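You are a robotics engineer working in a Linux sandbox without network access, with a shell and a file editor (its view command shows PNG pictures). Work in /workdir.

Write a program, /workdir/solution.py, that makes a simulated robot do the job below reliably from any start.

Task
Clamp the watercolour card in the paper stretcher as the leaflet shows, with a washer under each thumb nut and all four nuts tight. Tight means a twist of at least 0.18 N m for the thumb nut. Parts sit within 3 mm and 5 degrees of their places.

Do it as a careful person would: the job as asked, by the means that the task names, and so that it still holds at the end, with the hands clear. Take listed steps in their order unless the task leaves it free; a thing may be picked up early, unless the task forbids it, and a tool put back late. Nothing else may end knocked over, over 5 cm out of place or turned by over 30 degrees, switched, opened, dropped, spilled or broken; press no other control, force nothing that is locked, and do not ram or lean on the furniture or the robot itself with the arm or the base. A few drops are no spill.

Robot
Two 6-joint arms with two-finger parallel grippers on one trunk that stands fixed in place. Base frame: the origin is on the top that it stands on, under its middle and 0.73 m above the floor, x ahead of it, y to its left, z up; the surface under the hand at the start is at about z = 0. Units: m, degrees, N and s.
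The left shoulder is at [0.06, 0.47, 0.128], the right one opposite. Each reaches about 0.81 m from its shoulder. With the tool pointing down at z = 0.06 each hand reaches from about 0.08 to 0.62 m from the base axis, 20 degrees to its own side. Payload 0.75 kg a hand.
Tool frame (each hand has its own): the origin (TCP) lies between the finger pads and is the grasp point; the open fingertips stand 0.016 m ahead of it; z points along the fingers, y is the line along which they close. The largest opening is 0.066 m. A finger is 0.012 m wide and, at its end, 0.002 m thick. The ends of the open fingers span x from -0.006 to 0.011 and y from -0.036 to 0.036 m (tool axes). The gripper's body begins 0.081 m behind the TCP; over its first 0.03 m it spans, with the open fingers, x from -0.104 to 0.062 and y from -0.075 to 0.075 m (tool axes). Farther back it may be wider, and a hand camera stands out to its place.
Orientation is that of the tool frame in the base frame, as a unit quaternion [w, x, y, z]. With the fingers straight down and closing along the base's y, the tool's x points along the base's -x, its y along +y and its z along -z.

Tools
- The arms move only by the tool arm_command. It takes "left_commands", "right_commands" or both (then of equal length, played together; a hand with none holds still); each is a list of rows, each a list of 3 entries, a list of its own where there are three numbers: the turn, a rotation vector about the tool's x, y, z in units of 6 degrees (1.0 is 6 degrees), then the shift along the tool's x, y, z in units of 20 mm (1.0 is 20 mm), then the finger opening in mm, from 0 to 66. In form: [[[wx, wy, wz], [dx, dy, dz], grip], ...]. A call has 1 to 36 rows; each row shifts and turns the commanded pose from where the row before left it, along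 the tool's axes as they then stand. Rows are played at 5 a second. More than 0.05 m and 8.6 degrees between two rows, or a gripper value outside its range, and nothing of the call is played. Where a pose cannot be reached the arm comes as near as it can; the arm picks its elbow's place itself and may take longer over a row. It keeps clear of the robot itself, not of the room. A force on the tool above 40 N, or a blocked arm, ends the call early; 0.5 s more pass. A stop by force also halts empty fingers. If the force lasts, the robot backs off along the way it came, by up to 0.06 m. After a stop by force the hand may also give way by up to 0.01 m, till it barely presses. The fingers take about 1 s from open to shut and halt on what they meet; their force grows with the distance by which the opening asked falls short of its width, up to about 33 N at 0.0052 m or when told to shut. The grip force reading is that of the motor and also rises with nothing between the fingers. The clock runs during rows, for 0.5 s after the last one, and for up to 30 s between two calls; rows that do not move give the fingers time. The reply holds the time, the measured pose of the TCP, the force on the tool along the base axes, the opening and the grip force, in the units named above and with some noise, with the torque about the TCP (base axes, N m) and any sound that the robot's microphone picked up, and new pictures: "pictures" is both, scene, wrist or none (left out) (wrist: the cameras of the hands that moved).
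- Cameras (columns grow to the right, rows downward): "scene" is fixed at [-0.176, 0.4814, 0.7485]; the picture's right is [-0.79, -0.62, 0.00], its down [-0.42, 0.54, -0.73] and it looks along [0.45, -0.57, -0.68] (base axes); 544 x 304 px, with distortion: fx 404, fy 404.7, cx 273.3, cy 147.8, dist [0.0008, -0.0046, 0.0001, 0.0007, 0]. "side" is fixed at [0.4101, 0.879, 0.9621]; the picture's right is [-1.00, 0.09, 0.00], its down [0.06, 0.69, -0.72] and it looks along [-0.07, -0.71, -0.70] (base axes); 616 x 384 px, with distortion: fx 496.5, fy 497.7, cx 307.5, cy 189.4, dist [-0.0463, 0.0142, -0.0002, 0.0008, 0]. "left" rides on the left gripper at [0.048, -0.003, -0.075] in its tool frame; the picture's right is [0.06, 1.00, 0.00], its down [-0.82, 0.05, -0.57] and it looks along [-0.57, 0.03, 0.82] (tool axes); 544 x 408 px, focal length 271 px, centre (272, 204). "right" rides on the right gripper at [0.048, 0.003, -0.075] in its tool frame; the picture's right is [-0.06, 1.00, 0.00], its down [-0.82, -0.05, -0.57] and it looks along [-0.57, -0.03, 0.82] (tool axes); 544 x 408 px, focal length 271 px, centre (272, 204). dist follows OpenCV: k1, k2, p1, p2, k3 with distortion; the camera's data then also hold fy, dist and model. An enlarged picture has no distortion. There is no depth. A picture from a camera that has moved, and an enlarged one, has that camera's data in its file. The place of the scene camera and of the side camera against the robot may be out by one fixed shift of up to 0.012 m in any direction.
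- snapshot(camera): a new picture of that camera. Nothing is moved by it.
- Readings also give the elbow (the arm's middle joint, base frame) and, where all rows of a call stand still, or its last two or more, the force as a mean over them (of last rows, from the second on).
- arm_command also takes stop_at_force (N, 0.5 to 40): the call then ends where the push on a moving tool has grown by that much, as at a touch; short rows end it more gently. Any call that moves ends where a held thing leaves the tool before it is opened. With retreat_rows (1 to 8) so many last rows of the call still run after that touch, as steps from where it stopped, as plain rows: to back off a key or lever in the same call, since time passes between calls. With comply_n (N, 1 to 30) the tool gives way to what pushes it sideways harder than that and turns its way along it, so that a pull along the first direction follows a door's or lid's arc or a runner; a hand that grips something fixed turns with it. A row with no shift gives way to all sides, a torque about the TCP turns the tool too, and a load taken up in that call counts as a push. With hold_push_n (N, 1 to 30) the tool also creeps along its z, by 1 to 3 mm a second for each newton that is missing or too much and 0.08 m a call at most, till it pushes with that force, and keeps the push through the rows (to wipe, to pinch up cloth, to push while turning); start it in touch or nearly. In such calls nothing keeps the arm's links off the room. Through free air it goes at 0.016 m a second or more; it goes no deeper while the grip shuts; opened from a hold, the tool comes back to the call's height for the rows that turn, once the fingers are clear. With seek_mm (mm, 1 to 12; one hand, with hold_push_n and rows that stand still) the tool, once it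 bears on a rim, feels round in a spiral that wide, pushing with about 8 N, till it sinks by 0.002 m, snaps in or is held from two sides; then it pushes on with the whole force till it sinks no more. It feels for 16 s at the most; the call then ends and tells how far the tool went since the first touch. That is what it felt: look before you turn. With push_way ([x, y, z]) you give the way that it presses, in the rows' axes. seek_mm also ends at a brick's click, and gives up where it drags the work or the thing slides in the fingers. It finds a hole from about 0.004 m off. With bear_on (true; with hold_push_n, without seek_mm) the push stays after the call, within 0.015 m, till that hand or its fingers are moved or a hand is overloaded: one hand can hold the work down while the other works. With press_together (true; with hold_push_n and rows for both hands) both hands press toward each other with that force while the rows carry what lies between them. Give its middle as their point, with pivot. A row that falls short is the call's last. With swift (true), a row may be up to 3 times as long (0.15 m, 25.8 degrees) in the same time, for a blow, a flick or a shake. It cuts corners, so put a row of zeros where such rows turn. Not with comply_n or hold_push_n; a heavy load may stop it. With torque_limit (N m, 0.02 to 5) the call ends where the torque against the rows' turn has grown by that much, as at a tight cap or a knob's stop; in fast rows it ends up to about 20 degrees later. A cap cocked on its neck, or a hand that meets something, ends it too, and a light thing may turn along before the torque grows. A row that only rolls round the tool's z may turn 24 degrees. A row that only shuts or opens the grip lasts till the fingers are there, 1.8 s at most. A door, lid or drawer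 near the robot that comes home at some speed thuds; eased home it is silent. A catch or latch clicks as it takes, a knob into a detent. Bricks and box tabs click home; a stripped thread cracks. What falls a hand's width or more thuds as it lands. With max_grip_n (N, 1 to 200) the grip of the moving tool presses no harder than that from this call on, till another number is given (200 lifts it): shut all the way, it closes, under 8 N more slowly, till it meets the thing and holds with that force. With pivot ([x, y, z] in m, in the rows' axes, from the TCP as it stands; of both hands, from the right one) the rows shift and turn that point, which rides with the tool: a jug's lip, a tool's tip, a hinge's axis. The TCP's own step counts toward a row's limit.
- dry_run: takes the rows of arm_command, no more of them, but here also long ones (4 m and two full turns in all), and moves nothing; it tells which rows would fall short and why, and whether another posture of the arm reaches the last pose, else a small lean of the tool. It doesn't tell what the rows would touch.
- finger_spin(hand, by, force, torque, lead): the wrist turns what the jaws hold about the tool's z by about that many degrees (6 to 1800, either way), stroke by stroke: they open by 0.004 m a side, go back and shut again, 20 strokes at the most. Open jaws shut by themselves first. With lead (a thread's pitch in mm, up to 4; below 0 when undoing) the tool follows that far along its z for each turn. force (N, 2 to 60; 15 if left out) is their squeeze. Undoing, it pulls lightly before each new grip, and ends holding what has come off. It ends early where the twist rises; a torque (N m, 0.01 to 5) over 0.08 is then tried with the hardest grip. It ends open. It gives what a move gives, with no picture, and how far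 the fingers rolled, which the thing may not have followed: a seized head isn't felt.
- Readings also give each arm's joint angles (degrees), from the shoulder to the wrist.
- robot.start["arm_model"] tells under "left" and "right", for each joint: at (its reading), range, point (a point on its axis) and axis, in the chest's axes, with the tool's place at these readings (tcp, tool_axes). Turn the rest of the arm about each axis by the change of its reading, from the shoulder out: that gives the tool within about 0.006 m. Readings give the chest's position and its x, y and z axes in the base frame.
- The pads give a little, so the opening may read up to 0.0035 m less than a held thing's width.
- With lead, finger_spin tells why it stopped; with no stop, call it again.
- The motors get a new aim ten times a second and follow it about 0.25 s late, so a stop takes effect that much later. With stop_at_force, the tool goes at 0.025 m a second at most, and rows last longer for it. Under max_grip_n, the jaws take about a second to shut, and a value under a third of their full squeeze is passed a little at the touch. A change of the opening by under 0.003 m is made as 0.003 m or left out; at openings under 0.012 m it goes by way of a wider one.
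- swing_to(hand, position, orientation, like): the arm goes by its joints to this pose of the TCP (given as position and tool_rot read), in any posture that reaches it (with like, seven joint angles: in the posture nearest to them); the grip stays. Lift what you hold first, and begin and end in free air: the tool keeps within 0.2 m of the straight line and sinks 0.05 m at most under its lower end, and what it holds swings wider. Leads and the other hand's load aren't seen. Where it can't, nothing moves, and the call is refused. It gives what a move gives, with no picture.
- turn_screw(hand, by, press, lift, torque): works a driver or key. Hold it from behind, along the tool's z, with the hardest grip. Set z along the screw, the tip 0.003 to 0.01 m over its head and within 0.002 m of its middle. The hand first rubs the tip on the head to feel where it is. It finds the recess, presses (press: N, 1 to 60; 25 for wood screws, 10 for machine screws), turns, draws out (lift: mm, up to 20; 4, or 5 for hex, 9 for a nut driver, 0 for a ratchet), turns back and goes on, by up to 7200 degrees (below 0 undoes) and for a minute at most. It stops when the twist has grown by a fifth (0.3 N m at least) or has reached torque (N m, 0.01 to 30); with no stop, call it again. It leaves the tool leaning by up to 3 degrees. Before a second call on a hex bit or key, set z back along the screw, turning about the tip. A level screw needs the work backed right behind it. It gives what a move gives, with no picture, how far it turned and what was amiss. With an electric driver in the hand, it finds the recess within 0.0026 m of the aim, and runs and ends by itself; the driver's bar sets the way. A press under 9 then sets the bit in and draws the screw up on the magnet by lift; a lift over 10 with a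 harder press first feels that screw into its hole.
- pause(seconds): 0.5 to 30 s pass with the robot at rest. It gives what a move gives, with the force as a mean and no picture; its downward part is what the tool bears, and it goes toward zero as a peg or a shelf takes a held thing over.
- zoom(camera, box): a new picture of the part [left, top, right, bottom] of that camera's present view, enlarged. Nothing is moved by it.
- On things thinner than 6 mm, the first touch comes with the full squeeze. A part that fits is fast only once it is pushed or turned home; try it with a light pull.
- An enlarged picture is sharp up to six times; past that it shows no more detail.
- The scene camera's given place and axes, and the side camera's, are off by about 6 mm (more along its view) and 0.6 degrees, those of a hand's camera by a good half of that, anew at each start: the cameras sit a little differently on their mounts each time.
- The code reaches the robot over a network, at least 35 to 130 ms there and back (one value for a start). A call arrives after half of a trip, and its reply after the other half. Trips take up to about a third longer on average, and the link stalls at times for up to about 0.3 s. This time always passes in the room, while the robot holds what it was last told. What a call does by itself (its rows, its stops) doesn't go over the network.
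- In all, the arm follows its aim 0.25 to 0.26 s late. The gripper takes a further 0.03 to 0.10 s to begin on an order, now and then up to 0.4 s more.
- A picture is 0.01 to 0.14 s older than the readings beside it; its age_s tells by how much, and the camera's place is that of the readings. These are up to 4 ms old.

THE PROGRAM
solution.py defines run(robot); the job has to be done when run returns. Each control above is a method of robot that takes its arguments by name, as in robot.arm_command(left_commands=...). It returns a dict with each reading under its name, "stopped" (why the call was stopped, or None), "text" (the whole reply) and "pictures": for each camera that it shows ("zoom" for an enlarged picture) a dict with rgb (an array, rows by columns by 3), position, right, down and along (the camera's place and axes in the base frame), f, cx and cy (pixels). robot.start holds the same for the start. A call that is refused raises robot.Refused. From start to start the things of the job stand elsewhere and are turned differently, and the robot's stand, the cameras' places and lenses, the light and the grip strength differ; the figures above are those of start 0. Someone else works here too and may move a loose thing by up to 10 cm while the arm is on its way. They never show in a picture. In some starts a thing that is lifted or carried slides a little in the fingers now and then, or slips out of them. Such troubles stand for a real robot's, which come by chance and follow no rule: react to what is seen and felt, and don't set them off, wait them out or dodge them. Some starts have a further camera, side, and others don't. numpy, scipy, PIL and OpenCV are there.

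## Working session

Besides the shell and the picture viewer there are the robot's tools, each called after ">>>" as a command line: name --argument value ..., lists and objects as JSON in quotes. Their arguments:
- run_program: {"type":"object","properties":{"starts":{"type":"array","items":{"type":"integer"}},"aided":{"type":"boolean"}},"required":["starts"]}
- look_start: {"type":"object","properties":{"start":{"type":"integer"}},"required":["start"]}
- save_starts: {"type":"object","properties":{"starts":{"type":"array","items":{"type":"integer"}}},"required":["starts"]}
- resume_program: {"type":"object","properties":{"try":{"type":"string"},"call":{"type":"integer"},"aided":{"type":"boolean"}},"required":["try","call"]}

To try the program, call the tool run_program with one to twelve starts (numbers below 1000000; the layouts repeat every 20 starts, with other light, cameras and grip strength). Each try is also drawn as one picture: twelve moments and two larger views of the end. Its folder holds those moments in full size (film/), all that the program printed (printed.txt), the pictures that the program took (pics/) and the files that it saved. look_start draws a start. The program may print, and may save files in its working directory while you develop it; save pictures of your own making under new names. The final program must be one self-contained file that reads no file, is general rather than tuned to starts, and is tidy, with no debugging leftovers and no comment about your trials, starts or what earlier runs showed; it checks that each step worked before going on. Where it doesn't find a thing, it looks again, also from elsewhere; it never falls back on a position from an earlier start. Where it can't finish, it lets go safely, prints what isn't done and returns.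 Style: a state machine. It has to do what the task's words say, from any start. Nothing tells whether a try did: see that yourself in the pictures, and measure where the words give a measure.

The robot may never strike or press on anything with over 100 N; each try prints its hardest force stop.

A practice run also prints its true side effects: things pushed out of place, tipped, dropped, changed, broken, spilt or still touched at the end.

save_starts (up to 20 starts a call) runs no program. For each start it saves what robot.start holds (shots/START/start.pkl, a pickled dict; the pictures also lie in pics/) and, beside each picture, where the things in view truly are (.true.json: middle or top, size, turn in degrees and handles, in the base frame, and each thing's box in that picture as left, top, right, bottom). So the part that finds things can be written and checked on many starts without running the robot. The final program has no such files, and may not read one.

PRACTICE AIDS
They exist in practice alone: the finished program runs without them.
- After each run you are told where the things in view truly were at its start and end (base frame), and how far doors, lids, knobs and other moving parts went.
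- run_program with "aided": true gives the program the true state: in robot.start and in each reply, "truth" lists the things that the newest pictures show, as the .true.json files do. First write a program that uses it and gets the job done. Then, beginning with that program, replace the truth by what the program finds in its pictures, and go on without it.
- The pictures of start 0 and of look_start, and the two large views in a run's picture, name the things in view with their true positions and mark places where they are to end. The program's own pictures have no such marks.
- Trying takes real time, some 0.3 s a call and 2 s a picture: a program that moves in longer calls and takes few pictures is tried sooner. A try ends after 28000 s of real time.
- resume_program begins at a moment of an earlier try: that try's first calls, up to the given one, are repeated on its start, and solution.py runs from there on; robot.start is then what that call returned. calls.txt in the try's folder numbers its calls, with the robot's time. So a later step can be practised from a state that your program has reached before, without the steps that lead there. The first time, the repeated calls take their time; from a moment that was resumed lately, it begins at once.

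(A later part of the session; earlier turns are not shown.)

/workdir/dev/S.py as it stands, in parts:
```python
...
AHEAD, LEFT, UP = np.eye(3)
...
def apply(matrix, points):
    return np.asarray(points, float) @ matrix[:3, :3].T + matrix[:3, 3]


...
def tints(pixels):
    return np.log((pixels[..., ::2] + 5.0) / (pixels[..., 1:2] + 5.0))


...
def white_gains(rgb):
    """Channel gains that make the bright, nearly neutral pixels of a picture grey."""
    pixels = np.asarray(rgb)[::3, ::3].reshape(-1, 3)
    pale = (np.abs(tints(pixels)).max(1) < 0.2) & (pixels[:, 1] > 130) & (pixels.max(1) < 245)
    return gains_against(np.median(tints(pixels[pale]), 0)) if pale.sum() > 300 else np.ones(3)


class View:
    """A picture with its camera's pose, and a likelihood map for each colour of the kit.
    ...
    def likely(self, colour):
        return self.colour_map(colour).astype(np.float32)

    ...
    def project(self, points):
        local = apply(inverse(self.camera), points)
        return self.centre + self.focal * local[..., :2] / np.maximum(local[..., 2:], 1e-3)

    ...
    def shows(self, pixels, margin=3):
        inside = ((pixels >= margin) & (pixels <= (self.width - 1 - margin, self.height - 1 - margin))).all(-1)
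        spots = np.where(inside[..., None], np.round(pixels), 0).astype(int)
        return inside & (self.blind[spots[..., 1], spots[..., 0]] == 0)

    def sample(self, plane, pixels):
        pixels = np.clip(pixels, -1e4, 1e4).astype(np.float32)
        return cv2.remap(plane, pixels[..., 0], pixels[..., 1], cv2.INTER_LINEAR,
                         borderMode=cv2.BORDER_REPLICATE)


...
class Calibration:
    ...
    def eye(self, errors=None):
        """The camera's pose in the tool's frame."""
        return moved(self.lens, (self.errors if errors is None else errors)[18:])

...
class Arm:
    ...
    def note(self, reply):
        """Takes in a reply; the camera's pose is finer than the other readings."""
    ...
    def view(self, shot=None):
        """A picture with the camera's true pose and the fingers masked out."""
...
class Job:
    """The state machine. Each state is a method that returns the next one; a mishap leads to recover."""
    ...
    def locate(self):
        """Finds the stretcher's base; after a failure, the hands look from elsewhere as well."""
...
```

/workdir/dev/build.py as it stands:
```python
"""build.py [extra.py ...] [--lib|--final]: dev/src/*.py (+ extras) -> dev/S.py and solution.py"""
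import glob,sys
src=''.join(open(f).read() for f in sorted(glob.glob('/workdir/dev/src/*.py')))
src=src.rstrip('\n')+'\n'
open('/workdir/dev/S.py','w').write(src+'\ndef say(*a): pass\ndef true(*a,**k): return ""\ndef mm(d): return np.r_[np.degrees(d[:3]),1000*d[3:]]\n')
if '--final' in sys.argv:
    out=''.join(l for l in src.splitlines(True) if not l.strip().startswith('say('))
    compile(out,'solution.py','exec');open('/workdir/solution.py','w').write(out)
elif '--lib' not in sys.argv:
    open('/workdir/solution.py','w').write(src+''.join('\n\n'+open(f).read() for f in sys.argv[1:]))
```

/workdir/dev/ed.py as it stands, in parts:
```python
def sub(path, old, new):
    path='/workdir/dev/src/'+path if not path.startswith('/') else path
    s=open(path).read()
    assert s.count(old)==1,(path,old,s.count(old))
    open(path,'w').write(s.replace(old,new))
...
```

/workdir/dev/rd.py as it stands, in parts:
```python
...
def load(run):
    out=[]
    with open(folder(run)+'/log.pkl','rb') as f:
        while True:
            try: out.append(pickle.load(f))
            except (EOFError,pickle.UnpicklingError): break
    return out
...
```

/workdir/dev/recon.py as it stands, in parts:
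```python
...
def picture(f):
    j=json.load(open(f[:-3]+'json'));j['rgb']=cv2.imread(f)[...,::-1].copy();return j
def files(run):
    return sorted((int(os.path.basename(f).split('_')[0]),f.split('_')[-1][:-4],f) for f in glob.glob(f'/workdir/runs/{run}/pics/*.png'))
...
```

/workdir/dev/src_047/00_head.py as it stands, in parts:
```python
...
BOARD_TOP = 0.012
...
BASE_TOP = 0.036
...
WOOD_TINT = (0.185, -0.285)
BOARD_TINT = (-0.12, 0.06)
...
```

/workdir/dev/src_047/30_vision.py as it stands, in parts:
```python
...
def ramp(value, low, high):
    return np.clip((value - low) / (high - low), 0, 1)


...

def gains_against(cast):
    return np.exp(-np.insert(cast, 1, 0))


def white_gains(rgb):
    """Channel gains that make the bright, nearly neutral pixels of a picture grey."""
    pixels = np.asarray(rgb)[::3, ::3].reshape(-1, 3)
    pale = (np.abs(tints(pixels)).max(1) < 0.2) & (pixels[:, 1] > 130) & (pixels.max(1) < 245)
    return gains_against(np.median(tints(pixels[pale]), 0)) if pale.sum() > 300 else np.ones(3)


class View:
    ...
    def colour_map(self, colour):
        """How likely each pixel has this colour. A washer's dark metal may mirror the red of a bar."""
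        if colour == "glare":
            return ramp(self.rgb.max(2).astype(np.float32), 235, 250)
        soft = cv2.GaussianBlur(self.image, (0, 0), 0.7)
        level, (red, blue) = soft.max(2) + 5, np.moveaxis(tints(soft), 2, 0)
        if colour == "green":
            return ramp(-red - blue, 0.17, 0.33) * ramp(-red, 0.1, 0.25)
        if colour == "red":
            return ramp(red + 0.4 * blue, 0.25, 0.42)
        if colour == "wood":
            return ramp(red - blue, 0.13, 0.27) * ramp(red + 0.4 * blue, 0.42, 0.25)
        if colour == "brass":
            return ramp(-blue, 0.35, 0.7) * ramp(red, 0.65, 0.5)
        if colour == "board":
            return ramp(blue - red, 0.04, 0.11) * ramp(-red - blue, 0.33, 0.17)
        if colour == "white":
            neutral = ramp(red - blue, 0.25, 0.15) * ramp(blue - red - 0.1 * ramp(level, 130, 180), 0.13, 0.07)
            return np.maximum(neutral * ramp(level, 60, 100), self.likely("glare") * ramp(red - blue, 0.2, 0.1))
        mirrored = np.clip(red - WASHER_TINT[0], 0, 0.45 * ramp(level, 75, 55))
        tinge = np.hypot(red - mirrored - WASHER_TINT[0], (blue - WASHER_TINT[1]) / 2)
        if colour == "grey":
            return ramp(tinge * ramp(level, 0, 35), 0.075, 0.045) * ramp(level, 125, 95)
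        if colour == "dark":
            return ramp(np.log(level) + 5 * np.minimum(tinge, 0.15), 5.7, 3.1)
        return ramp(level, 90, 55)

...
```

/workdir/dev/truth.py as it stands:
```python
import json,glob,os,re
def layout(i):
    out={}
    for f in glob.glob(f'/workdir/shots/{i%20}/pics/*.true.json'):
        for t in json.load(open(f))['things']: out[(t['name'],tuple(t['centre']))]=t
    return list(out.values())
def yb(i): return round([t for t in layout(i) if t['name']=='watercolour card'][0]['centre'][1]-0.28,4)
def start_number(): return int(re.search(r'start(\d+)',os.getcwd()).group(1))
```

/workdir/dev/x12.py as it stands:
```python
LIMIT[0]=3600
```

```bash
cd /workdir; sed -n 140,250p dev/src/70_cell.py; sed -n 10,40p dev/src/50_arm.py; sed -n 205,235p dev/src/50_arm.py; cat dev/recon.py; sed -n 200,260p dev/src/30_vision.py
```

```text
    def viewpoint(self, arm, points, distance, unlike=(), screens=()):
        """The joints for a clear view of some points, from another side than the given sights; or None."""
        middle, options = points.mean(0), []
        for joints, tool, sight in self.viewpoints(arm, middle, distance):
            cost = (100 * (1 - arm.sees(tool, points).mean()) + 0.4 * abs(angle_between(sight, -UP) - 25)
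                    + sum(max(0, 50 - angle_between(sight, other)) for other in unlike)
                    + 0.1 * arm.effort(joints) + 2 * self.whim())
            options.append((cost, joints, tool, middle - sight))
        best = (np.inf, None)
        for cost, joints, tool, eye in sorted(options, key=lambda option: option[0]):
            if cost < best[0] and self.room_for(arm, tool) > 0.015:
                hidden = [shape.hides(apply(inverse(at), eye), apply(inverse(at), points)) for shape, at in screens]
                best = min(best, (cost + 100 * np.any(hidden, 0).mean(), joints), key=lambda option: option[0])
        return best[1]

    def colour_cast(self, arm, shot):
        """By how much the base and the board round it are too red and too blue in a hand's picture."""
        view = arm.view(shot)
        top = np.array([(x, y, 0) for x in np.linspace(-0.09, 0.09, 15) for y in np.linspace(-0.12, 0.12, 15)])
        round_it = top[(np.abs(top[:, :2]) > (0.075, 0.11)).any(1)] * (1.65, 1.4, 1) + (BOARD_TOP - BASE_TOP) * UP
        casts = []
        for points, proper in ((top, WOOD_TINT), (round_it, BOARD_TINT)):
            pixels = view.project(apply(self.base, points))
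            shown = view.sample(view.image, pixels[None])[0, view.shows(pixels)] / arm.gains
            if len(shown) > 20:
                casts.append(np.median(tints(shown), 0) - proper)
        return casts

    def sight_base(self, arm, shot):
        """The base in a hand's picture as a sighting, or None."""
        view, calibration = arm.view(shot), arm.calibration
        doubt = calibration.doubt(shot[1], self.base) + spread(0.3, 0.001)

        def rating(fit):
            return fit.support * overlap(view, self.base_shape, fit.place) ** 2 * (fit.count > 60)

        fit = Fit([view], self.base_shape, self.base, 4 * doubt, (5, 3, 3))
        for step in np.random.default_rng(0).multivariate_normal(np.zeros(6), doubt + spread(1, 0.003), 10):
            if rating(fit) > 0.8:
                break
            guess = slide_onto(view, self.base_shape, moved(self.base, step), 54)
            other = Fit([view], self.base_shape, guess, 4 * doubt + spread(2, 0.006), (24, 16, 10, 5, 3, 3))
            fit = max(fit, other, key=rating)
        return calibration.sighting(shot[1], self.base, view.camera, fit) if rating(fit) > 0.7 else None

    def sight_fingers(self, arm, shot):
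        view = View(shot[0], arm.gains, arm.calibration.eye())
        fit = Fit([view], fingers_shape(shot[2]), np.eye(4), spread(1, 0.004), (16, 8, 4, 3))
        return arm.calibration.sighting(None, np.eye(4), view.camera, fit) if fit.support > 0.6 else None

    def calibration_postures(self, arm, count):
        """Postures that look at the base and differ as much as they can, a plain one first."""
        postures = []
        for yaw, pitch, roll, distance in product(range(0, 360, 20), (-25, -5, 15), (-20, 0, 20), (0.24, 0.31)):
            tool = arm.aimed(leaning(yaw, pitch, roll), self.base[:3, 3], -0.3, distance)
            joints = arm.solve(tool, 5)
            if joints is not None and self.room_for(arm, tool) > 0.045:
                postures.append(joints)
        chosen = [self.viewpoint(arm, apply(self.base, self.base_shape.points), 0.36)]
        while len(chosen) < count:
            apart = np.linalg.norm((np.array(postures)[:, None] - chosen) * (3, 2, 2, 1.5, 1.5, 0.7), axis=2)
            chosen.append(postures[np.argmax(apart.min(1) + [0.02 * self.whim() for _ in postures])])
        return chosen[:1] + sorted(chosen[1:], key=lambda joints: joints[5])

    def calibrate(self, arm):
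        """Looks at the base from many postures, which have to agree. Returns the shots."""
        shots, sightings, casts = [], [], []
        arm.calibration = Calibration(arm.chain, arm.calibration.lens)
        for joints in self.calibration_postures(arm, 10):
            self.travel(arm, joints, look=True, rest=2)
            shots.append(arm.shot())
            casts += self.colour_cast(arm, shots[-1])
            arm.gains = gains_against(np.median(casts, 0)) if casts else arm.gains
            sightings += filter(None, [self.sight_base(arm, shots[-1])])
            arm.calibration.learn(sightings)
        for _ in range(2):
            bases = list(filter(None, (self.sight_base(arm, shot) for shot in shots)))
            fingers = list(filter(None, (self.sight_fingers(arm, shot) for shot in shots[::3])))
            arm.sightings = bases + fingers
            arm.calibration.learn(arm.sightings)
        if sum(arm.calibration.miss(sighting) < 3 for sighting in bases) < 7 or not fingers:
            raise Trouble(f"the {arm.name} hand's camera cannot make out the stretcher's base")
        return shots


    The joints are soft and have friction, so each is commanded ahead of where it should stand:
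    by its droop under gravity, and by half its dead band in the way it is going.
    """

    BAND = np.radians([0.27, 0.6, 0.42, 0.1, 0.17, 0.3])
    DROOP = np.radians([0, -2.4, -2.1, 0, 0, 0])
    STRIDE = np.radians([3.5, 3.5, 4, 6, 6, 7])

    def __init__(self, robot, name):
        self.robot, self.name = robot, name
        start = robot.start
        picture = start["pictures"][name]
        self.chain = Chain(start["arm_model"][name], start["chest position"])
        self.calibration = Calibration(self.chain, inverse(self.reading(start)) @ picture_pose(picture))
        self.gains = white_gains(picture["rgb"])
        self.opening = WIDE_OPEN
        self.command, self.anchored = None, False
        self.bias, self.way = np.zeros(6), np.zeros(6)
        self.sightings = []
        self.part = self.grip = self.width = None
        self.note(start)
        self.frame = self.view()

    def reading(self, reply):
        w, x, y, z = reply[self.name + "_tool_rot"]
        return pose(reply[self.name + "_position"], Rotation.from_quat([x, y, z, w]).as_matrix())

    def note(self, reply):
        """Takes in a reply; the camera's pose is finer than the other readings."""
        self.reply = reply
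        self.picture = (reply.get("pictures") or {}).get(self.name)
        """Opens or shuts the fingers where the hand stands."""
        self.opening = opening
        return self.play([], rest=2, max_grip_n=squeeze, **options)

    def shot(self):
        """The newest picture with the joints and the opening that go with it."""
        if self.picture is None:
            self.play([], look=True)
        return self.picture, self.joints, self.gap

    def view(self, shot=None):
        """A picture with the camera's true pose and the fingers masked out."""
        picture, joints, gap = shot or self.shot()
        tool = self.calibration.tool(joints)
        view = View(picture, self.gains, tool @ self.calibration.eye())
        for side in (-1, 1):
            near, far, back, inner = finger_edges(gap - 0.002, side)
            near, outward = near + (0.001, 0, 0.0007), side * 0.3 * LEFT
            corners = [near, near + side * 0.002 * LEFT, near + 0.028 * back, near + 0.028 * back + outward,
                       far + 0.075 * inner + outward, far + 0.075 * inner, far]
            cv2.fillPoly(view.blind, [view.project(apply(tool, corners)).astype(np.int32)], 1)
        return view

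    def sees(self, tool, points):
        """Which points the camera would show past the open fingers with the tool in this pose."""
        local = apply(inverse(tool @ self.calibration.eye()), points)
        return self.frame.shows(self.frame.project(apply(self.frame.camera, local)), 8)

    def aimed(self, axes, point, row, distance):
        """The tool's pose with these axes whose camera has the point on a row of its picture."""
        eye = self.calibration.eye()
"""rebuilds the calibration of a final run from its saved pictures"""
import sys,glob,json,os,pickle,cv2,numpy as np
sys.path.insert(0,'/workdir/dev')
import S
from S import *
def picture(f):
    j=json.load(open(f[:-3]+'json'));j['rgb']=cv2.imread(f)[...,::-1].copy();return j
def files(run):
    return sorted((int(os.path.basename(f).split('_')[0]),f.split('_')[-1][:-4],f) for f in glob.glob(f'/workdir/runs/{run}/pics/*.png'))
class R:
    Refused=KeyError;n=0
def job_of(run,K):
    r=R();r.start=pickle.load(open(f'/workdir/shots/{K}/start.pkl','rb'));job=Job(r);cell=job.cell
    F={a:[f for n,c,f in files(run) if c==a and n>0] for a in('left','right')}
    cache=f'/workdir/dev/recon_{run}.pkl'
    job.locate()
    if os.path.exists(cache):
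        for a,(e,c,g,s) in zip(cell.arms,pickle.load(open(cache,'rb'))): a.calibration.errors,a.calibration.covariance,a.gains,a.sightings=e,c,g,s
    else:
        def travel(arm,goal,**o): arm.note({**r.start,'pictures':{arm.name:picture(F[arm.name].pop(0))}})
        cell.travel=travel
        for a in cell.arms: cell.calibrate(a);print(a.name,np.round([a.calibration.miss(s) for s in a.sightings],1))
        del cell.travel
        pickle.dump([(a.calibration.errors,a.calibration.covariance,a.gains,a.sightings) for a in cell.arms],open(cache,'wb'))
    job.calibrated=list(cell.arms)
    return job
def view_of(job,run,n,gap=0.066):
    _,c,f=[x for x in files(run) if x[0]==n][0];arm=getattr(job.cell,c)
    arm.note({**job.robot.start,'pictures':{c:picture(f)},c+'_finger_gap':gap});return arm.view()
if __name__=='__main__':
    job=job_of(sys.argv[1],int(sys.argv[2]));print(job.cell.base.round(4))
                self.information = slopes.T @ (slopes * weights[:, None])
                pull = slopes.T @ (weights * misses) + prior @ difference(guess, self.place)
                self.place = moved(self.place, np.linalg.solve(self.information + prior, pull))
            weights = np.concatenate([trace.weights for trace in traces])
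            met = np.minimum(2 * self.match(traces, 0.9)[1], weights)
            offered, found = (slopes[:, 3:].T @ (slopes[:, 3:] * share[:, None]) for share in (weights, met))
            self.support = met.sum() / weights.sum()
            self.weakest = np.linalg.eigvals(np.linalg.solve(offered + 1e4 * np.eye(3), found)).real.min()
        self.covariance = np.linalg.inv(self.information + prior)

    def match(self, traces, width):
        return [np.concatenate(part) for part in zip(*(trace.match(self.place, width) for trace in traces))]


def overlap(view, shape, place, others=()):
    """How well the shape's silhouette and its colour cover each other near its outline, from 0 to 1."""
    pixels = view.project(apply(place, shape.points))
    margin = 0.004 * view.focal[0] / np.linalg.norm(place[:3, 3] - view.camera[:3, 3]) + 2
    low = np.maximum(pixels.min(0) - margin, 0)
    high = np.minimum(pixels.max(0) + margin, (view.width, view.height))
    if (high - low).min() < 4:
        return 0.0
    step = max(1.0, np.sqrt(np.prod(high - low) / 4000))
    grid = np.stack(np.meshgrid(*(np.arange(a, b, step) for a, b in zip(low, high))), -1)
    eye = view.camera[:3, 3]
    rays = view.ray(grid.reshape(-1, 2))

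    def covered(solid, at, ends):
        return solid.hides(apply(inverse(at), eye), apply(inverse(at), ends)).reshape(grid.shape[:2])

    inside = covered(shape, place, eye + 2 * rays)
    counted = (cv2.distanceTransform(np.uint8(~inside), cv2.DIST_L2, 3) <= margin / step + 0.5) & view.shows(grid)
    for other, other_place in others:
        counted &= ~covered(other, other_place, view.on_plane(grid.reshape(-1, 2), place[2, 3]))
    colour = view.sample(view.likely(shape.colour), grid)
    if shape.colour == "brass":
        colour = np.maximum(colour, inside * view.sample(view.likely("glare"), grid))
    shared, either = np.minimum(inside, colour)[counted].sum(), np.maximum(inside, colour)[counted].sum()
    return min(1.0, shared / (shape.filled * either + 1))


def slide_onto(view, shape, place, reach):
    """The pose shifted across the line of sight to where the shape's outline meets its colour best."""
    points, _, inward, crease, _ = shape.edges(apply(inverse(place), view.camera[:3, 3]))
    pixels = view.project(apply(place, points))
    keep = ~crease & (np.abs(pixels - view.centre) < view.centre + reach).all(1)
    if keep.sum() < 6:
        return place
    pixels = pixels[keep]
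    into = view.project(apply(place, points[keep] + 1e-4 * inward[keep])) - pixels
    into *= 4 / (np.linalg.norm(into, axis=1)[:, None] + 1e-12)
    plane = cv2.GaussianBlur(view.likely(shape.colour), (0, 0), 2.5)
    grid = np.arange(-reach, reach + 1, 3)
    shifts = np.stack(np.meshgrid(grid, grid), -1).reshape(-1, 2)
    spots = pixels[None] + shifts[:, None]
    gain = (view.sample(plane, spots + into) - view.sample(plane, spots - into)) * view.shows(spots)
    best = shifts[(gain.sum(1) - 0.002 * len(pixels) * np.linalg.norm(shifts, axis=1) / 3).argmax()]
    depth = np.median(apply(inverse(view.camera), apply(place, points[keep]))[:, 2])
    return shifted(place, view.camera[:3, :2] @ (best * depth / view.focal))
```

```bash
cd /workdir; ls shots | wc -l; ls shots | tr '\n' ' '; ls runs | grep -v png | awk -F_ '{print $1}' | sort | uniq -c | tr '\n' ' '; sed -n 1,70p dev/src/60_finding.py; sed -n 30,75p dev/src/90_job.py
```

```text
23
0 1 10 11 12 13 14 15 16 17 18 19 2 3 322 337 347 4 5 6 7 8 9       1 002       1 003       1 004       3 005       2 006       1 007       2 008       1 009       1 010       2 011       4 012       4 013       2 014       1 015       1 016       1 017       1 018       4 019       4 020       1 021       1 022       1 023       1 024       8 025       8 026       8 027       8 028       8 029       8 030       8 031      12 032      10 033      10 034      10 035       1 036       8 037      10 038       1 039       1 040       1 041       1 042       1 043       1 045       1 046      10 047 # ---------------------------------------------------------------- finding things

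class Plan:
    """The work top from above at some height, pieced together from views."""

    CELL = 0.003

    def __init__(self, views, height, middle=(0.35, -0.07), reach=(0.35, 0.68)):
        self.views = views
        axes = [np.arange(at - far, at + far, self.CELL) for at, far in zip(middle, reach)]
        self.points = np.stack([*np.meshgrid(*axes, indexing="ij"), np.full((len(axes[0]), len(axes[1])), height)], -1)
        self.pixels = [view.project(self.points).astype(np.float32) for view in views]
        self.weights = []
        for view, pixels in zip(views, self.pixels):
            sight = view.camera[:3, 3] - self.points
            self.weights.append(np.float32(view.shows(pixels) * (sight[..., 2] / np.linalg.norm(sight, axis=2)) ** 3))

    def layers(self, colour):
        return (view.sample(view.likely(colour), pixels) for view, pixels in zip(self.views, self.pixels))

    def blend(self, layers):
        votes = sum(layer * weight for layer, weight in zip(layers, self.weights))
        return (votes / (sum(self.weights) + 0.02)).astype(np.float32)

    def share(self, colour):
        """From -1 to 1: whether each cell has this colour; 0 where no view shows it."""
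        layers = (2 * layer - 1 for layer in self.layers(colour))
        if colour == "brass":
            layers = (np.maximum(layer, 1.3 * glare - 1) for layer, glare in zip(layers, self.layers("glare")))
        return self.blend(layers)

    def stencil(self, half, radius, yaw, border):
        """Weights for the mean over a turned and rounded rectangle, less that over a border round it."""
        reach = int((np.hypot(*half) + radius + 1.5 * border) / self.CELL) + 1
        cells = self.CELL * np.stack(np.mgrid[-reach:reach + 1, -reach:reach + 1], -1)
        past = np.abs(cells @ about(UP, yaw)[:2, :2]) - half
        away = np.linalg.norm(np.maximum(past, 0), axis=2) + np.minimum(past.max(2), 0) - radius
        inside = ramp(away, self.CELL / 2, -self.CELL / 2)
        around = ramp(away, border + self.CELL / 2, border - self.CELL / 2) - inside
        return (inside / inside.sum() - 0.5 * around / around.sum()).astype(np.float32)

    def rate(self, share, half, radius, border):
        """For each cell, how well the outline fits there at the best yaw (1 at most), and that yaw."""
        yaws = np.arange(-90, 90, 180 if radius else 3)
        ratings = np.array([cv2.filter2D(share, -1, self.stencil(np.array(half), radius, yaw, border),
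                                         borderType=cv2.BORDER_CONSTANT) for yaw in yaws])
        return ratings.max(0) / 1.5, yaws[ratings.argmax(0)]

    def dark_spots(self):
        """For each cell, by how much a washer there would be darker than all that lies round it."""
        layers = []
        for layer in self.layers("dark"):
            layer = cv2.GaussianBlur(layer, (0, 0), 0.5)
            steps = [np.roll(layer, np.round(2 * way[:2]).astype(int), (0, 1))
                     - np.roll(layer, np.round(4.7 * way[:2]).astype(int), (0, 1))
                     for way in (about(UP, angle)[:, 0] for angle in range(0, 360, 45))]
            layers.append(np.clip(np.sort(steps, 0)[1:3].mean(0) / 0.15, -0.3, 1))
        return self.blend(layers)


def find_base(views):
    """A wooden rectangle with the board's colour round it, or None."""
    plan = Plan(views, BASE_TOP)
    ratings, yaws = plan.rate((plan.share("wood") - plan.share("board")) / 2, BASE_HALF, 0, 0.03)
    cell = np.unravel_index(ratings.argmax(), ratings.shape)
    if ratings[cell] < 0.3:
        return None
    place = pose(plan.points[cell], about(UP, yaws[cell]))
    shape, doubt = base_shape(), spread([0.01, 0.01, 4], [0.015, 0.015, 0.0001])
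    fits = [Fit([view], shape, place @ pose(axes=about(UP, yaw)), doubt, (12, 8, 5, 3))
                say('TROUBLE', trouble)
                self.trouble, self.failed, self.setbacks = trouble, state, self.setbacks + 1
                state = self.recover if self.setbacks < self.SETBACKS else None
            if state is None:
                break
        self.finish()

    def locate(self):
        """Finds the stretcher's base; after a failure, the hands look from elsewhere as well."""
        cell, pictures = self.cell, self.robot.start["pictures"]
        views = [View(pictures[name], white_gains(pictures[name]["rgb"])) for name in ("scene", "side") if name in pictures]
        for arm in cell.arms:
            if self.setbacks:
                spot = np.r_[cell.chance.uniform((0.25, -0.15), (0.45, 0.1)), 0]
                joints = cell.viewpoint(arm, spot[None], 0.4)
                cell.travel(arm, arm.joints if joints is None else joints, look=True)
            views.append(arm.view())
        base = find_base(views)
        if base is None:
            raise Trouble("the stretcher's base was not found")
        cell.home, cell.room = base, surroundings(base, [arm.chain.shoulder for arm in cell.arms])
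        cell.right.chain.wall = base[1, 3] - WALL
        cell.place_base(base)
        return self.calibrate

    def calibrate(self):
        for arm in self.cell.arms:
            if arm not in self.calibrated:
                self.views += [arm.view(shot) for shot in self.cell.calibrate(arm)]
                say('   calibrated', arm.name, np.array([arm.calibration.miss(s) for s in arm.sightings]))
                self.calibrated.append(arm)
        return self.survey

    def survey(self):
        self.surveys += 1
        self.lookout.survey(self.views)
        self.views = []
        return self.choose

    def choose(self):
        """Picks the next part in the leaflet's order; one that is already on the base comes first."""
        cell = self.cell
        for kind in KINDS:
            if self.lookout.missing(kind):
                self.trouble = f"a {kind.name} was not found"
                return self.survey if self.surveys < self.SURVEYS else None
```

```bash
cd /workdir/dev; cat > t_expo.py <<'E'
from recon import *
from multiprocessing import Pool
def one(d):
    run=os.path.basename(d);out=[]
    for cam in('left','right'):
        F=[f for n,c,f in files(run) if c==cam and n>0][:10]
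        if len(F)<6: continue
        W=[];B=[];D=[];C=[]
        for f in F[:6]:
            rgb=cv2.imread(f)[...,::-1]
            v=View({'rgb':rgb,'f':271,'cx':272,'cy':204},white_gains(rgb),np.eye(4))
            w=v.likely('wood')>0.8
            w[:60]=0;w[260:]=0;w[:,:170]=0;w[:,370:]=0
            if w.sum()>500: W.append(np.median(rgb[w],0));C.append((rgb[w].max(1)>=250).mean())
            D.append(np.percentile(rgb[300:,:].max(2),15))
        if W: out.append((run,cam,np.median(W,0),np.median(C),np.median(D)))
    return out
if __name__=='__main__':
    seen={}
    for d in sorted(glob.glob('/workdir/runs/0[1-4]*_start*')):
        if os.path.isdir(d) and os.path.exists(d+'/calls.txt'):
            seen.setdefault(d.split('start')[-1],d)
    with Pool(8) as p: res=sum(p.map(one,list(seen.values())),[])
    res.sort(key=lambda r:-r[2][2])
    print(len(res))
    for r in res[:16]+res[len(res)//2:len(res)//2+2]+res[-6:]: print(r[0],r[1],r[2],'%.2f %.0f'%r[3:])
E
nproc; timeout 300 python3 t_expo.py
```

```text
2
230
047_start347 left [255.  233.  162.5] 0.75 49
034_start219 right [193.5 177.  140. ] 0.00 30
027_start42 right [202.5 171.5 134.5] 0.00 26
037_start251 right [215.5 178.5 133.5] 0.00 31
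047_start347 right [215.  180.5 133.5] 0.00 22
034_start209 right [188.  166.5 133. ] 0.00 29
033_start184 right [199.  173.  131.5] 0.00 26
033_start188 right [201.5 169.  131. ] 0.00 26
038_start321 right [189.  167.5 130.5] 0.00 26
034_start211 right [213.  172.5 129. ] 0.00 28
037_start241 right [214.5 172.5 128. ] 0.00 30
037_start271 right [210.5 174.  128. ] 0.00 30
027_start54 right [210.  172.5 127.5] 0.00 27
030_start122 right [193.5 159.5 126. ] 0.00 30
025_start13 right [185.  158.5 125.5] 0.00 19
012_start15 right [207.5 170.5 124.5] 0.00 28
038_start331 left [183.5 147.   97. ] 0.00 28
038_start338 left [177.  145.5  97. ] 0.00 27
038_start322 left [128.  100.   66.5] 0.00 16
037_start281 left [134.  102.5  66. ] 0.00 18
047_start354 left [139.5 103.   65. ] 0.00 20
037_start255 left [138.  101.5  64.5] 0.00 20
028_start57 left [105.5  85.5  61. ] 0.00 14
030_start138 left [116.   89.5  58.5] 0.00 15
```

```bash
cd /workdir/dev; python3 - <<'E'
import cv2,glob,numpy as np
L=sorted(glob.glob('/workdir/runs/047_start347/pics/*left.png'))
R=sorted(glob.glob('/workdir/runs/047_start345/pics/*left.png'))
ims=[cv2.imread(f) for f in (L[0],L[1],L[4],R[0],R[1],R[4])]
cv2.imwrite('out.png',np.vstack([np.hstack(ims[:3]),np.hstack(ims[3:])]))
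E
```

```text
(no output)
```

View /workdir/dev/out.png

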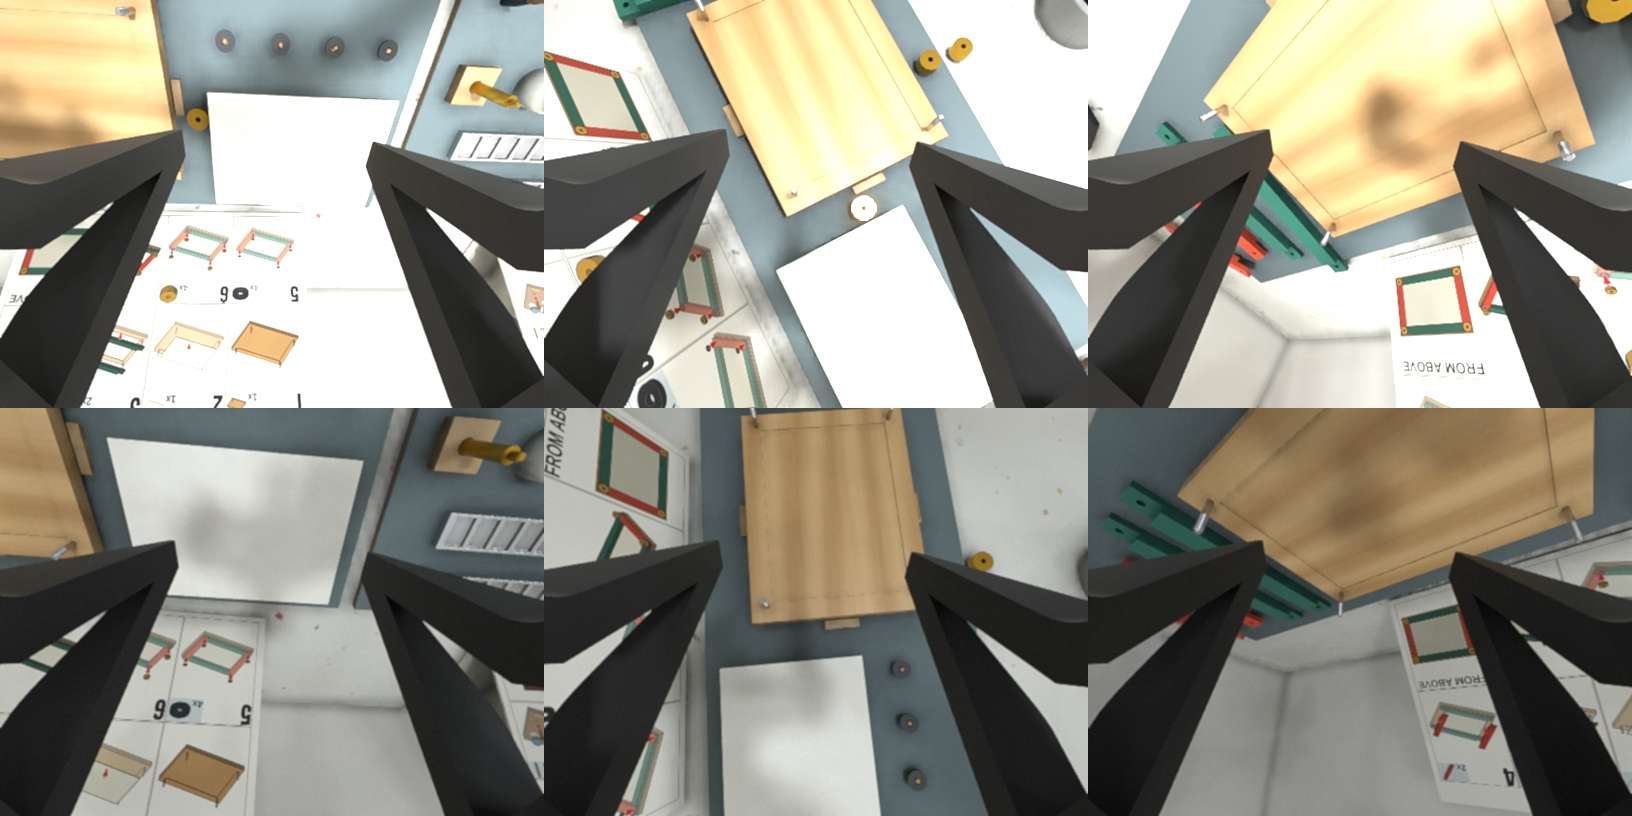

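```bash
cd /workdir/dev; cp -r src src_047b 2>/dev/null; cat > t_lev.py <<'E'
from recon import *
np.set_printoptions(precision=2,suppress=True,linewidth=200)
for run,K in (('047_start347',347),('038_start322',322),('038_start337',337)):
    r=R();r.start=pickle.load(open(f'/workdir/shots/{K}/start.pkl','rb'));job=Job(r);cell=job.cell;job.locate()
    for arm in cell.arms:
        F=[f for n,c,f in files(run) if c==arm.name and n>0][:10];L=[[],[]];T=[[],[]]
        for f in F:
            arm.note({**r.start,'pictures':{arm.name:picture(f)}});view=arm.view()
            top = np.array([(x, y, 0) for x in np.linspace(-0.09, 0.09, 15) for y in np.linspace(-0.12, 0.12, 15)])
            round_it = top[(np.abs(top[:, :2]) > (0.075, 0.11)).any(1)] * (1.65, 1.4, 1) + (BOARD_TOP - BASE_TOP) * UP
            for i,(p,proper) in enumerate(((top,WOOD_TINT),(round_it,BOARD_TINT))):
                px=view.project(apply(cell.base,p));shown=view.sample(view.image,px[None])[0,view.shows(px)]/arm.gains
                L[i].append(np.median(shown,0));T[i].append(np.median(tints(shown),0)-proper)
        print(run,arm.name,len(F),'wood',np.median(L[0],0),np.median(T[0],0),'board',np.median(L[1],0),np.median(T[1],0),np.array(L[1])[:,1].round())
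E
python3 build.py --lib; python3 t_lev.py; grep -n "TINT" src/00_head.py src/58_parts.py src/20_shapes.py
```

```text
047_start347 left 10 wood [254.62 234.99 166.5 ] [-0.13 -0.03] board [147.9  166.55 169.78] [ 0.   -0.04] [162. 175. 201. 166. 167. 166. 164. 151. 175. 189.]
047_start347 right 6 wood [217.48 183.58 137.65] [-0.02  0.  ] board [105.45 119.48 117.34] [ 0.   -0.05] [112. 134. 118. 134. 121. 110.]
038_start322 left 10 wood [135.5  105.45  70.37] [ 0.04 -0.09] board [68.98 76.39 72.89] [ 0.04 -0.08] [78. 76. 77. 72. 70. 67. 78. 79. 72. 84.]
038_start322 right 10 wood [186.16 143.92  96.37] [ 0.07 -0.1 ] board [94.72 98.6  89.58] [ 0.09 -0.12] [100. 108. 188. 139.  97.  99.  98.  63.  90.  84.]
038_start337 left 10 wood [146.9  121.24  86.64] [-0.01 -0.02] board [71.65 83.45 87.2 ] [-0.02 -0.01] [86. 84. 81. 84. 83. 79. 92. 96. 77. 82.]
038_start337 right 10 wood [160.66 136.63 105.22] [-0.02  0.01] board [77.17 92.02 98.64] [-0.03 -0.  ] [ 95.  83.  86.  65.  98.  85.  96. 105.  98.  89.]
src/00_head.py:46:WOOD_TINT = (0.185, -0.285)
src/00_head.py:47:BOARD_TINT = (-0.12, 0.06)
src/00_head.py:48:WASHER_TINT = (-0.025, 0.05)
```

```bash
cd /workdir/dev; sed -n 40,52p src/00_head.py; python3 - <<'E'
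from ed import sub
sub('30_vision.py','''def gains_against(cast):
    return np.exp(-np.insert(cast, 1, 0))
''','''def gains_against(red, blue, excess=0.0):
    """Channel gains that take out a colour cast and an excess of light; all three are logarithms."""
    return np.exp(-np.array([red, 0, blue]) - max(excess, 0))
''')
sub('30_vision.py','gains_against(np.median(tints(pixels[pale]), 0))','gains_against(*np.median(tints(pixels[pale]), 0))')
sub('70_cell.py','gains_against(np.median(casts, 0))','gains_against(*np.median(casts, 0))')
sub('70_cell.py','''are too red and too blue in a hand's picture."""''','''are too red, too blue and too bright in a hand's picture."""''')
sub('70_cell.py','''        for points, proper in ((top, WOOD_TINT), (round_it, BOARD_TINT)):''','''        for points, proper, brightest in ((top, WOOD_TINT, WOOD_LEVEL), (round_it, BOARD_TINT, BOARD_LEVEL)):''')
sub('70_cell.py','''            if len(shown) > 20:
                casts.append(np.median(tints(shown), 0) - proper)
''','''            if len(shown) > 20 and np.median(shown.max(1)) < 240:
                casts.append([*(np.median(tints(shown), 0) - proper), np.log(np.median(shown[:, 1] + 1) / brightest)])
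''')
sub('00_head.py','''WASHER_TINT = (-0.025, 0.05)
''','''WASHER_TINT = (-0.025, 0.05)
WOOD_LEVEL, BOARD_LEVEL = 175, 120                     # green in a bright picture; brighter ones are dimmed
''')
E
sed -n 25,52p src/00_head.py; python3 build.py --lib; python3 t_over.py 047_start347 347
```

```text
SEATED = 0.003

# The least twist of a tight nut (N m).
TIGHT = 0.18

# Colours of the kit in white light: logarithms of red and of blue over green.
WOOD_TINT = (0.185, -0.285)
BOARD_TINT = (-0.12, 0.06)
WASHER_TINT = (-0.025, 0.05)

# The robot.
GAMMA = 1.35
WAIST_INWARD = 75.5
BAR_THICK = 0.016
BAR_HOLE = 0.0035
BEVEL = 0.00012
LAP_PLAY = 0.0005
CARD_HALF = (0.074, 0.105)
CARD_THICK = 0.002
WASHER_RADIUS = 0.010
WASHER_HOLE = 0.0035
WASHER_THICK = 0.004
NUT_RADIUS = 0.01277
NUT_BOSS = 0.0076
NUT_HOLE = 0.0031
NUT_HEIGHT = 0.016
NUT_HEAD = 0.011
THREAD_LENGTH = 0.006
SEATED = 0.003

# The least twist of a tight nut (N m).
TIGHT = 0.18

# Colours of the kit in white light: logarithms of red and of blue over green.
WOOD_TINT = (0.185, -0.285)
BOARD_TINT = (-0.12, 0.06)
WASHER_TINT = (-0.025, 0.05)
WOOD_LEVEL, BOARD_LEVEL = 175, 120                     # green in a bright picture; brighter ones are dimmed

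# The robot.
GAMMA = 1.35
[ 0.35 -0.06  0.04] [1.12 1.   0.98]
the left hand's camera cannot make out the stretcher's base
gains [0.71 0.72 0.75] [0.2 0.2 0.3 0.5 0.5 0.3]
sup 0.73 ov 0.62 fingers 0.86 wood [254.96 254.   187.06] [255.  255.  218.6] [ 0.   -0.04  0.31]
sup 0.78 ov 0.84 fingers 0.92 wood [254.34 239.47 170.25] [255.   255.   202.86] [ 0.01 -0.04  0.38]
sup 0.68 ov 0.65 fingers 0.85 wood [254.57 242.07 171.12] [255.   255.   216.15] [ 0.01 -0.04  0.5 ]
sup 0.97 ov 0.78 fingers 0.76 wood [254.69 232.39 163.43] [255.   255.   198.68] [ 0.   -0.04  0.35]
sup 0.98 ov 0.83 fingers 0.84 wood [254.75 242.53 171.14] [255.   255.   196.77] [ 0.   -0.22  0.35]
sup 0.94 ov 0.89 fingers 0.72 wood [254.78 238.13 168.14] [255.   254.95 188.76] [ 0.01 -0.04  0.34]
sup 0.96 ov 0.87 fingers 0.83 wood [254.59 239.75 167.59] [255.   254.56 189.13] [ 0.01 -0.04  0.32]
sup 0.80 ov 0.70 fingers 0.67 wood [254.53 228.3  161.62] [255.   255.   209.88] [ 0.   -0.04  0.22]
sup 0.88 ov 0.82 fingers 0.83 wood [254.75 233.75 171.26] [255.   255.   201.61] [ 0.   -0.1   0.42]
sup 0.92 ov 0.85 fingers 0.92 wood [254.47 228.53 163.98] [255.  255.  196.5] [-0.   -0.03  0.43]
```

```bash
cd /workdir/dev; python3 - <<'E'
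from ed import sub
sub('30_vision.py','''        """How likely each pixel has this colour. A washer's dark metal may mirror the red of a bar."""
''','''        """How likely each pixel has this colour.

        Overexposed wood is yellower than it looks, and a washer's dark metal may mirror the red of a bar.
        """
''')
sub('30_vision.py','''np.moveaxis(tints(soft), 2, 0)
        if colour == "green":''','''np.moveaxis(tints(soft), 2, 0)
        raw = soft / self.gains
        blue = blue - 0.16 * ramp(raw[..., 1], 235, 250) * ramp(raw[..., 2], 240, 228)
        if colour == "green":''')
E
python3 build.py --lib; python3 t_over.py 047_start347 347
```

```text
[ 0.35 -0.06  0.04] [1.12 1.   0.98]
OK
gains [0.7  0.71 0.74] [0.8 0.4 0.6 1.4 0.6 0.8 0.7 1.  0.5 1.  1.1 0.7 1.1]
sup 0.87 ov 0.91 fingers 0.87 wood [254.97 254.09 187.02] [255.   255.   218.83] [ 0.   -0.04  0.32]
sup 0.91 ov 0.97 fingers 0.92 wood [254.43 239.26 170.12] [255.   255.   202.77] [ 0.01 -0.04  0.36]
sup 0.77 ov 0.83 fingers 0.86 wood [254.67 241.29 170.5 ] [255.   254.94 216.92] [ 0.   -0.04  0.51]
sup 0.97 ov 0.95 fingers 0.76 wood [254.69 232.44 163.45] [255.  255.  198.8] [ 0.   -0.04  0.35]
sup 0.98 ov 0.95 fingers 0.85 wood [254.75 242.55 171.16] [255.   255.   196.77] [ 0.01 -0.26  0.34]
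sup 0.94 ov 0.96 fingers 0.71 wood [254.78 238.13 168.14] [255.   254.95 188.76] [ 0.01 -0.04  0.35]
sup 0.96 ov 0.95 fingers 0.84 wood [254.59 239.75 167.59] [255.   254.59 189.13] [ 0.01 -0.04  0.32]
sup 0.92 ov 0.92 fingers 0.68 wood [254.54 228.31 161.45] [255.   255.   209.91] [ 0.   -0.04  0.23]
sup 0.88 ov 0.95 fingers 0.85 wood [254.66 234.42 171.82] [255.   255.   201.11] [ 0.   -0.04  0.4 ]
sup 0.97 ov 0.96 fingers 0.93 wood [254.5  228.71 164.  ] [255.   255.   196.47] [-0.   -0.03  0.46]
```

View /workdir/dev/out.png

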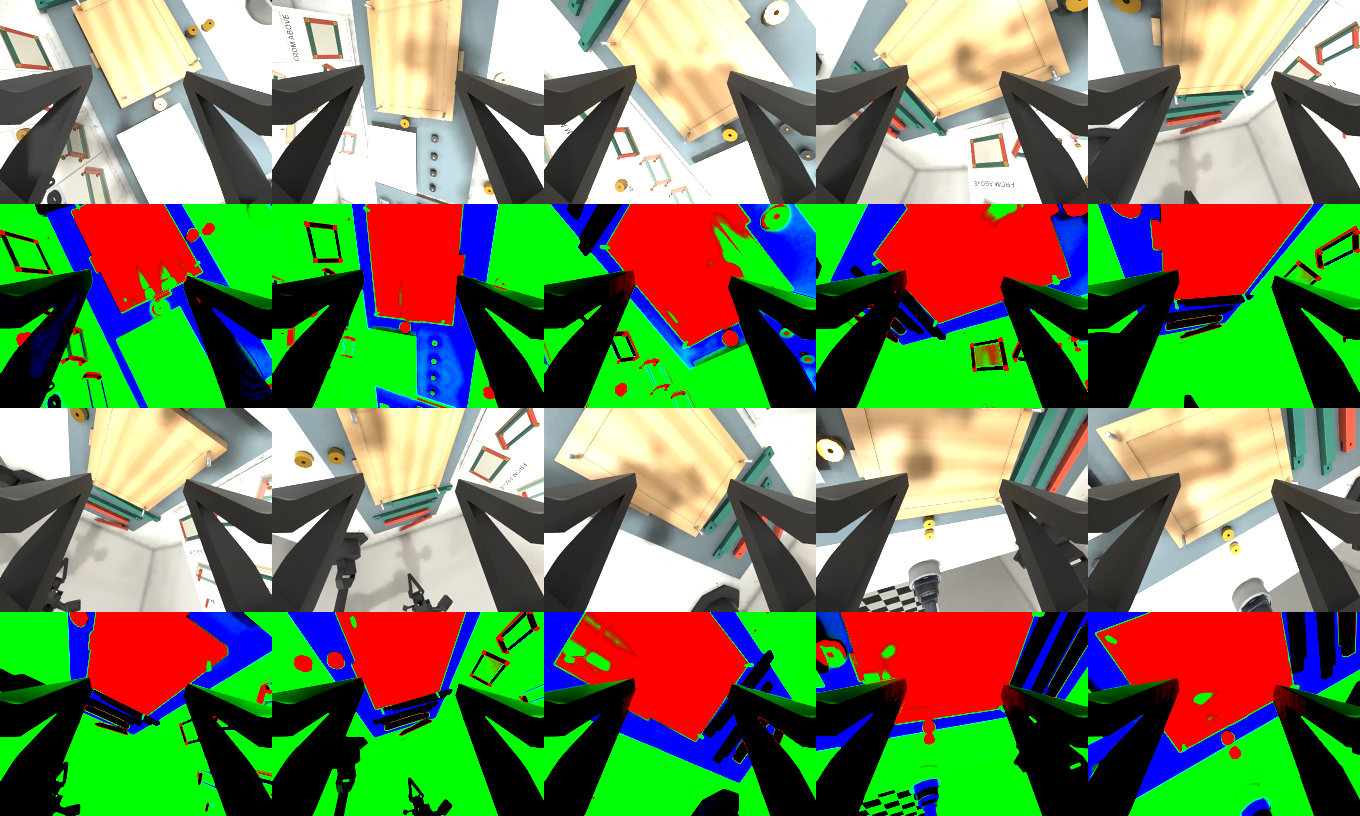

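```bash
cd /workdir; python3 dev/build.py dev/xjob.py dev/x12.py
```

```text
(no output)
```

>>> run_program --starts '[347]' --aided true

```text
start 347: the program ran to its end; ended at 2210 s after 1079 calls; force stops 0; side effects: none; picture: runs/049_start347/film.png
truly, at the start (base frame, m): watercolour card middle [0.42, 0.222, 0.041], turned -90.0 degrees; long clamp bar middle [0.408, -0.235, 0.02], turned -5.0 degrees; short clamp bar middle [0.36, -0.363, 0.02], turned 0.0 degrees; long clamp bar middle [0.36, -0.303, 0.02], turned 0.0 degrees; short clamp bar middle [0.4, -0.478, 0.018], turned 40.0 degrees; washer middle [0.3, 0.307, 0.022], turned -90.0 degrees; washer middle [0.3, 0.25, 0.022], turned -90.0 degrees; washer middle [0.3, 0.193, 0.022], turned -90.0 degrees; washer middle [0.3, 0.136, 0.022], turned -90.0 degrees; thumb nut middle [0.227, -0.019, 0.02], turned -56.0 degrees; thumb nut middle [0.172, -0.021, 0.008], turned 101.0 degrees; thumb nut middle [0.381, 0.101, 0.02], turned -102.0 degrees; thumb nut middle [0.156, 0.262, 0.008], turned -32.0 degrees; stretcher base middle [0.36, -0.058, 0.041], turned -90.0 degrees; stretcher parts board middle [0.36, -0.058, 0.02], turned -90.0 degrees; brush handle middle [0.33, 0.417, 0.053], turned -90.0 degrees
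truly, at the end (base frame, m): watercolour card middle [0.358, -0.058, 0.035], turned -91.0 degrees; long clamp bar middle [0.276, -0.056, 0.044], turned 89.0 degrees; short clamp bar middle [0.357, -0.17, 0.044], turned -1.0 degrees; long clamp bar middle [0.441, -0.059, 0.044], turned 89.0 degrees; short clamp bar middle [0.36, 0.056, 0.044], turned 179.0 degrees; washer middle [0.44, -0.171, 0.054], turned -175.0 degrees; washer middle [0.275, -0.169, 0.054], turned -100.0 degrees; washer middle [0.442, 0.054, 0.054], turned -92.0 degrees; washer middle [0.278, 0.057, 0.054], turned -85.0 degrees; thumb nut middle [0.439, -0.171, 0.064], turned -77.0 degrees; thumb nut middle [0.275, -0.168, 0.064], turned 153.0 degrees; thumb nut middle [0.279, 0.057, 0.064], turned 72.0 degrees; thumb nut middle [0.443, 0.055, 0.064], turned -50.0 degrees; brush handle middle [0.33, 0.417, 0.053], turned -90.0 degrees; brush head middle [0.25, 0.417, 0.041], turned -90.0 degrees; water pot middle [0.33, 0.497, 0.036], turned -90.0 degrees
The card is clamped, and all four thumb nuts are tight.
```

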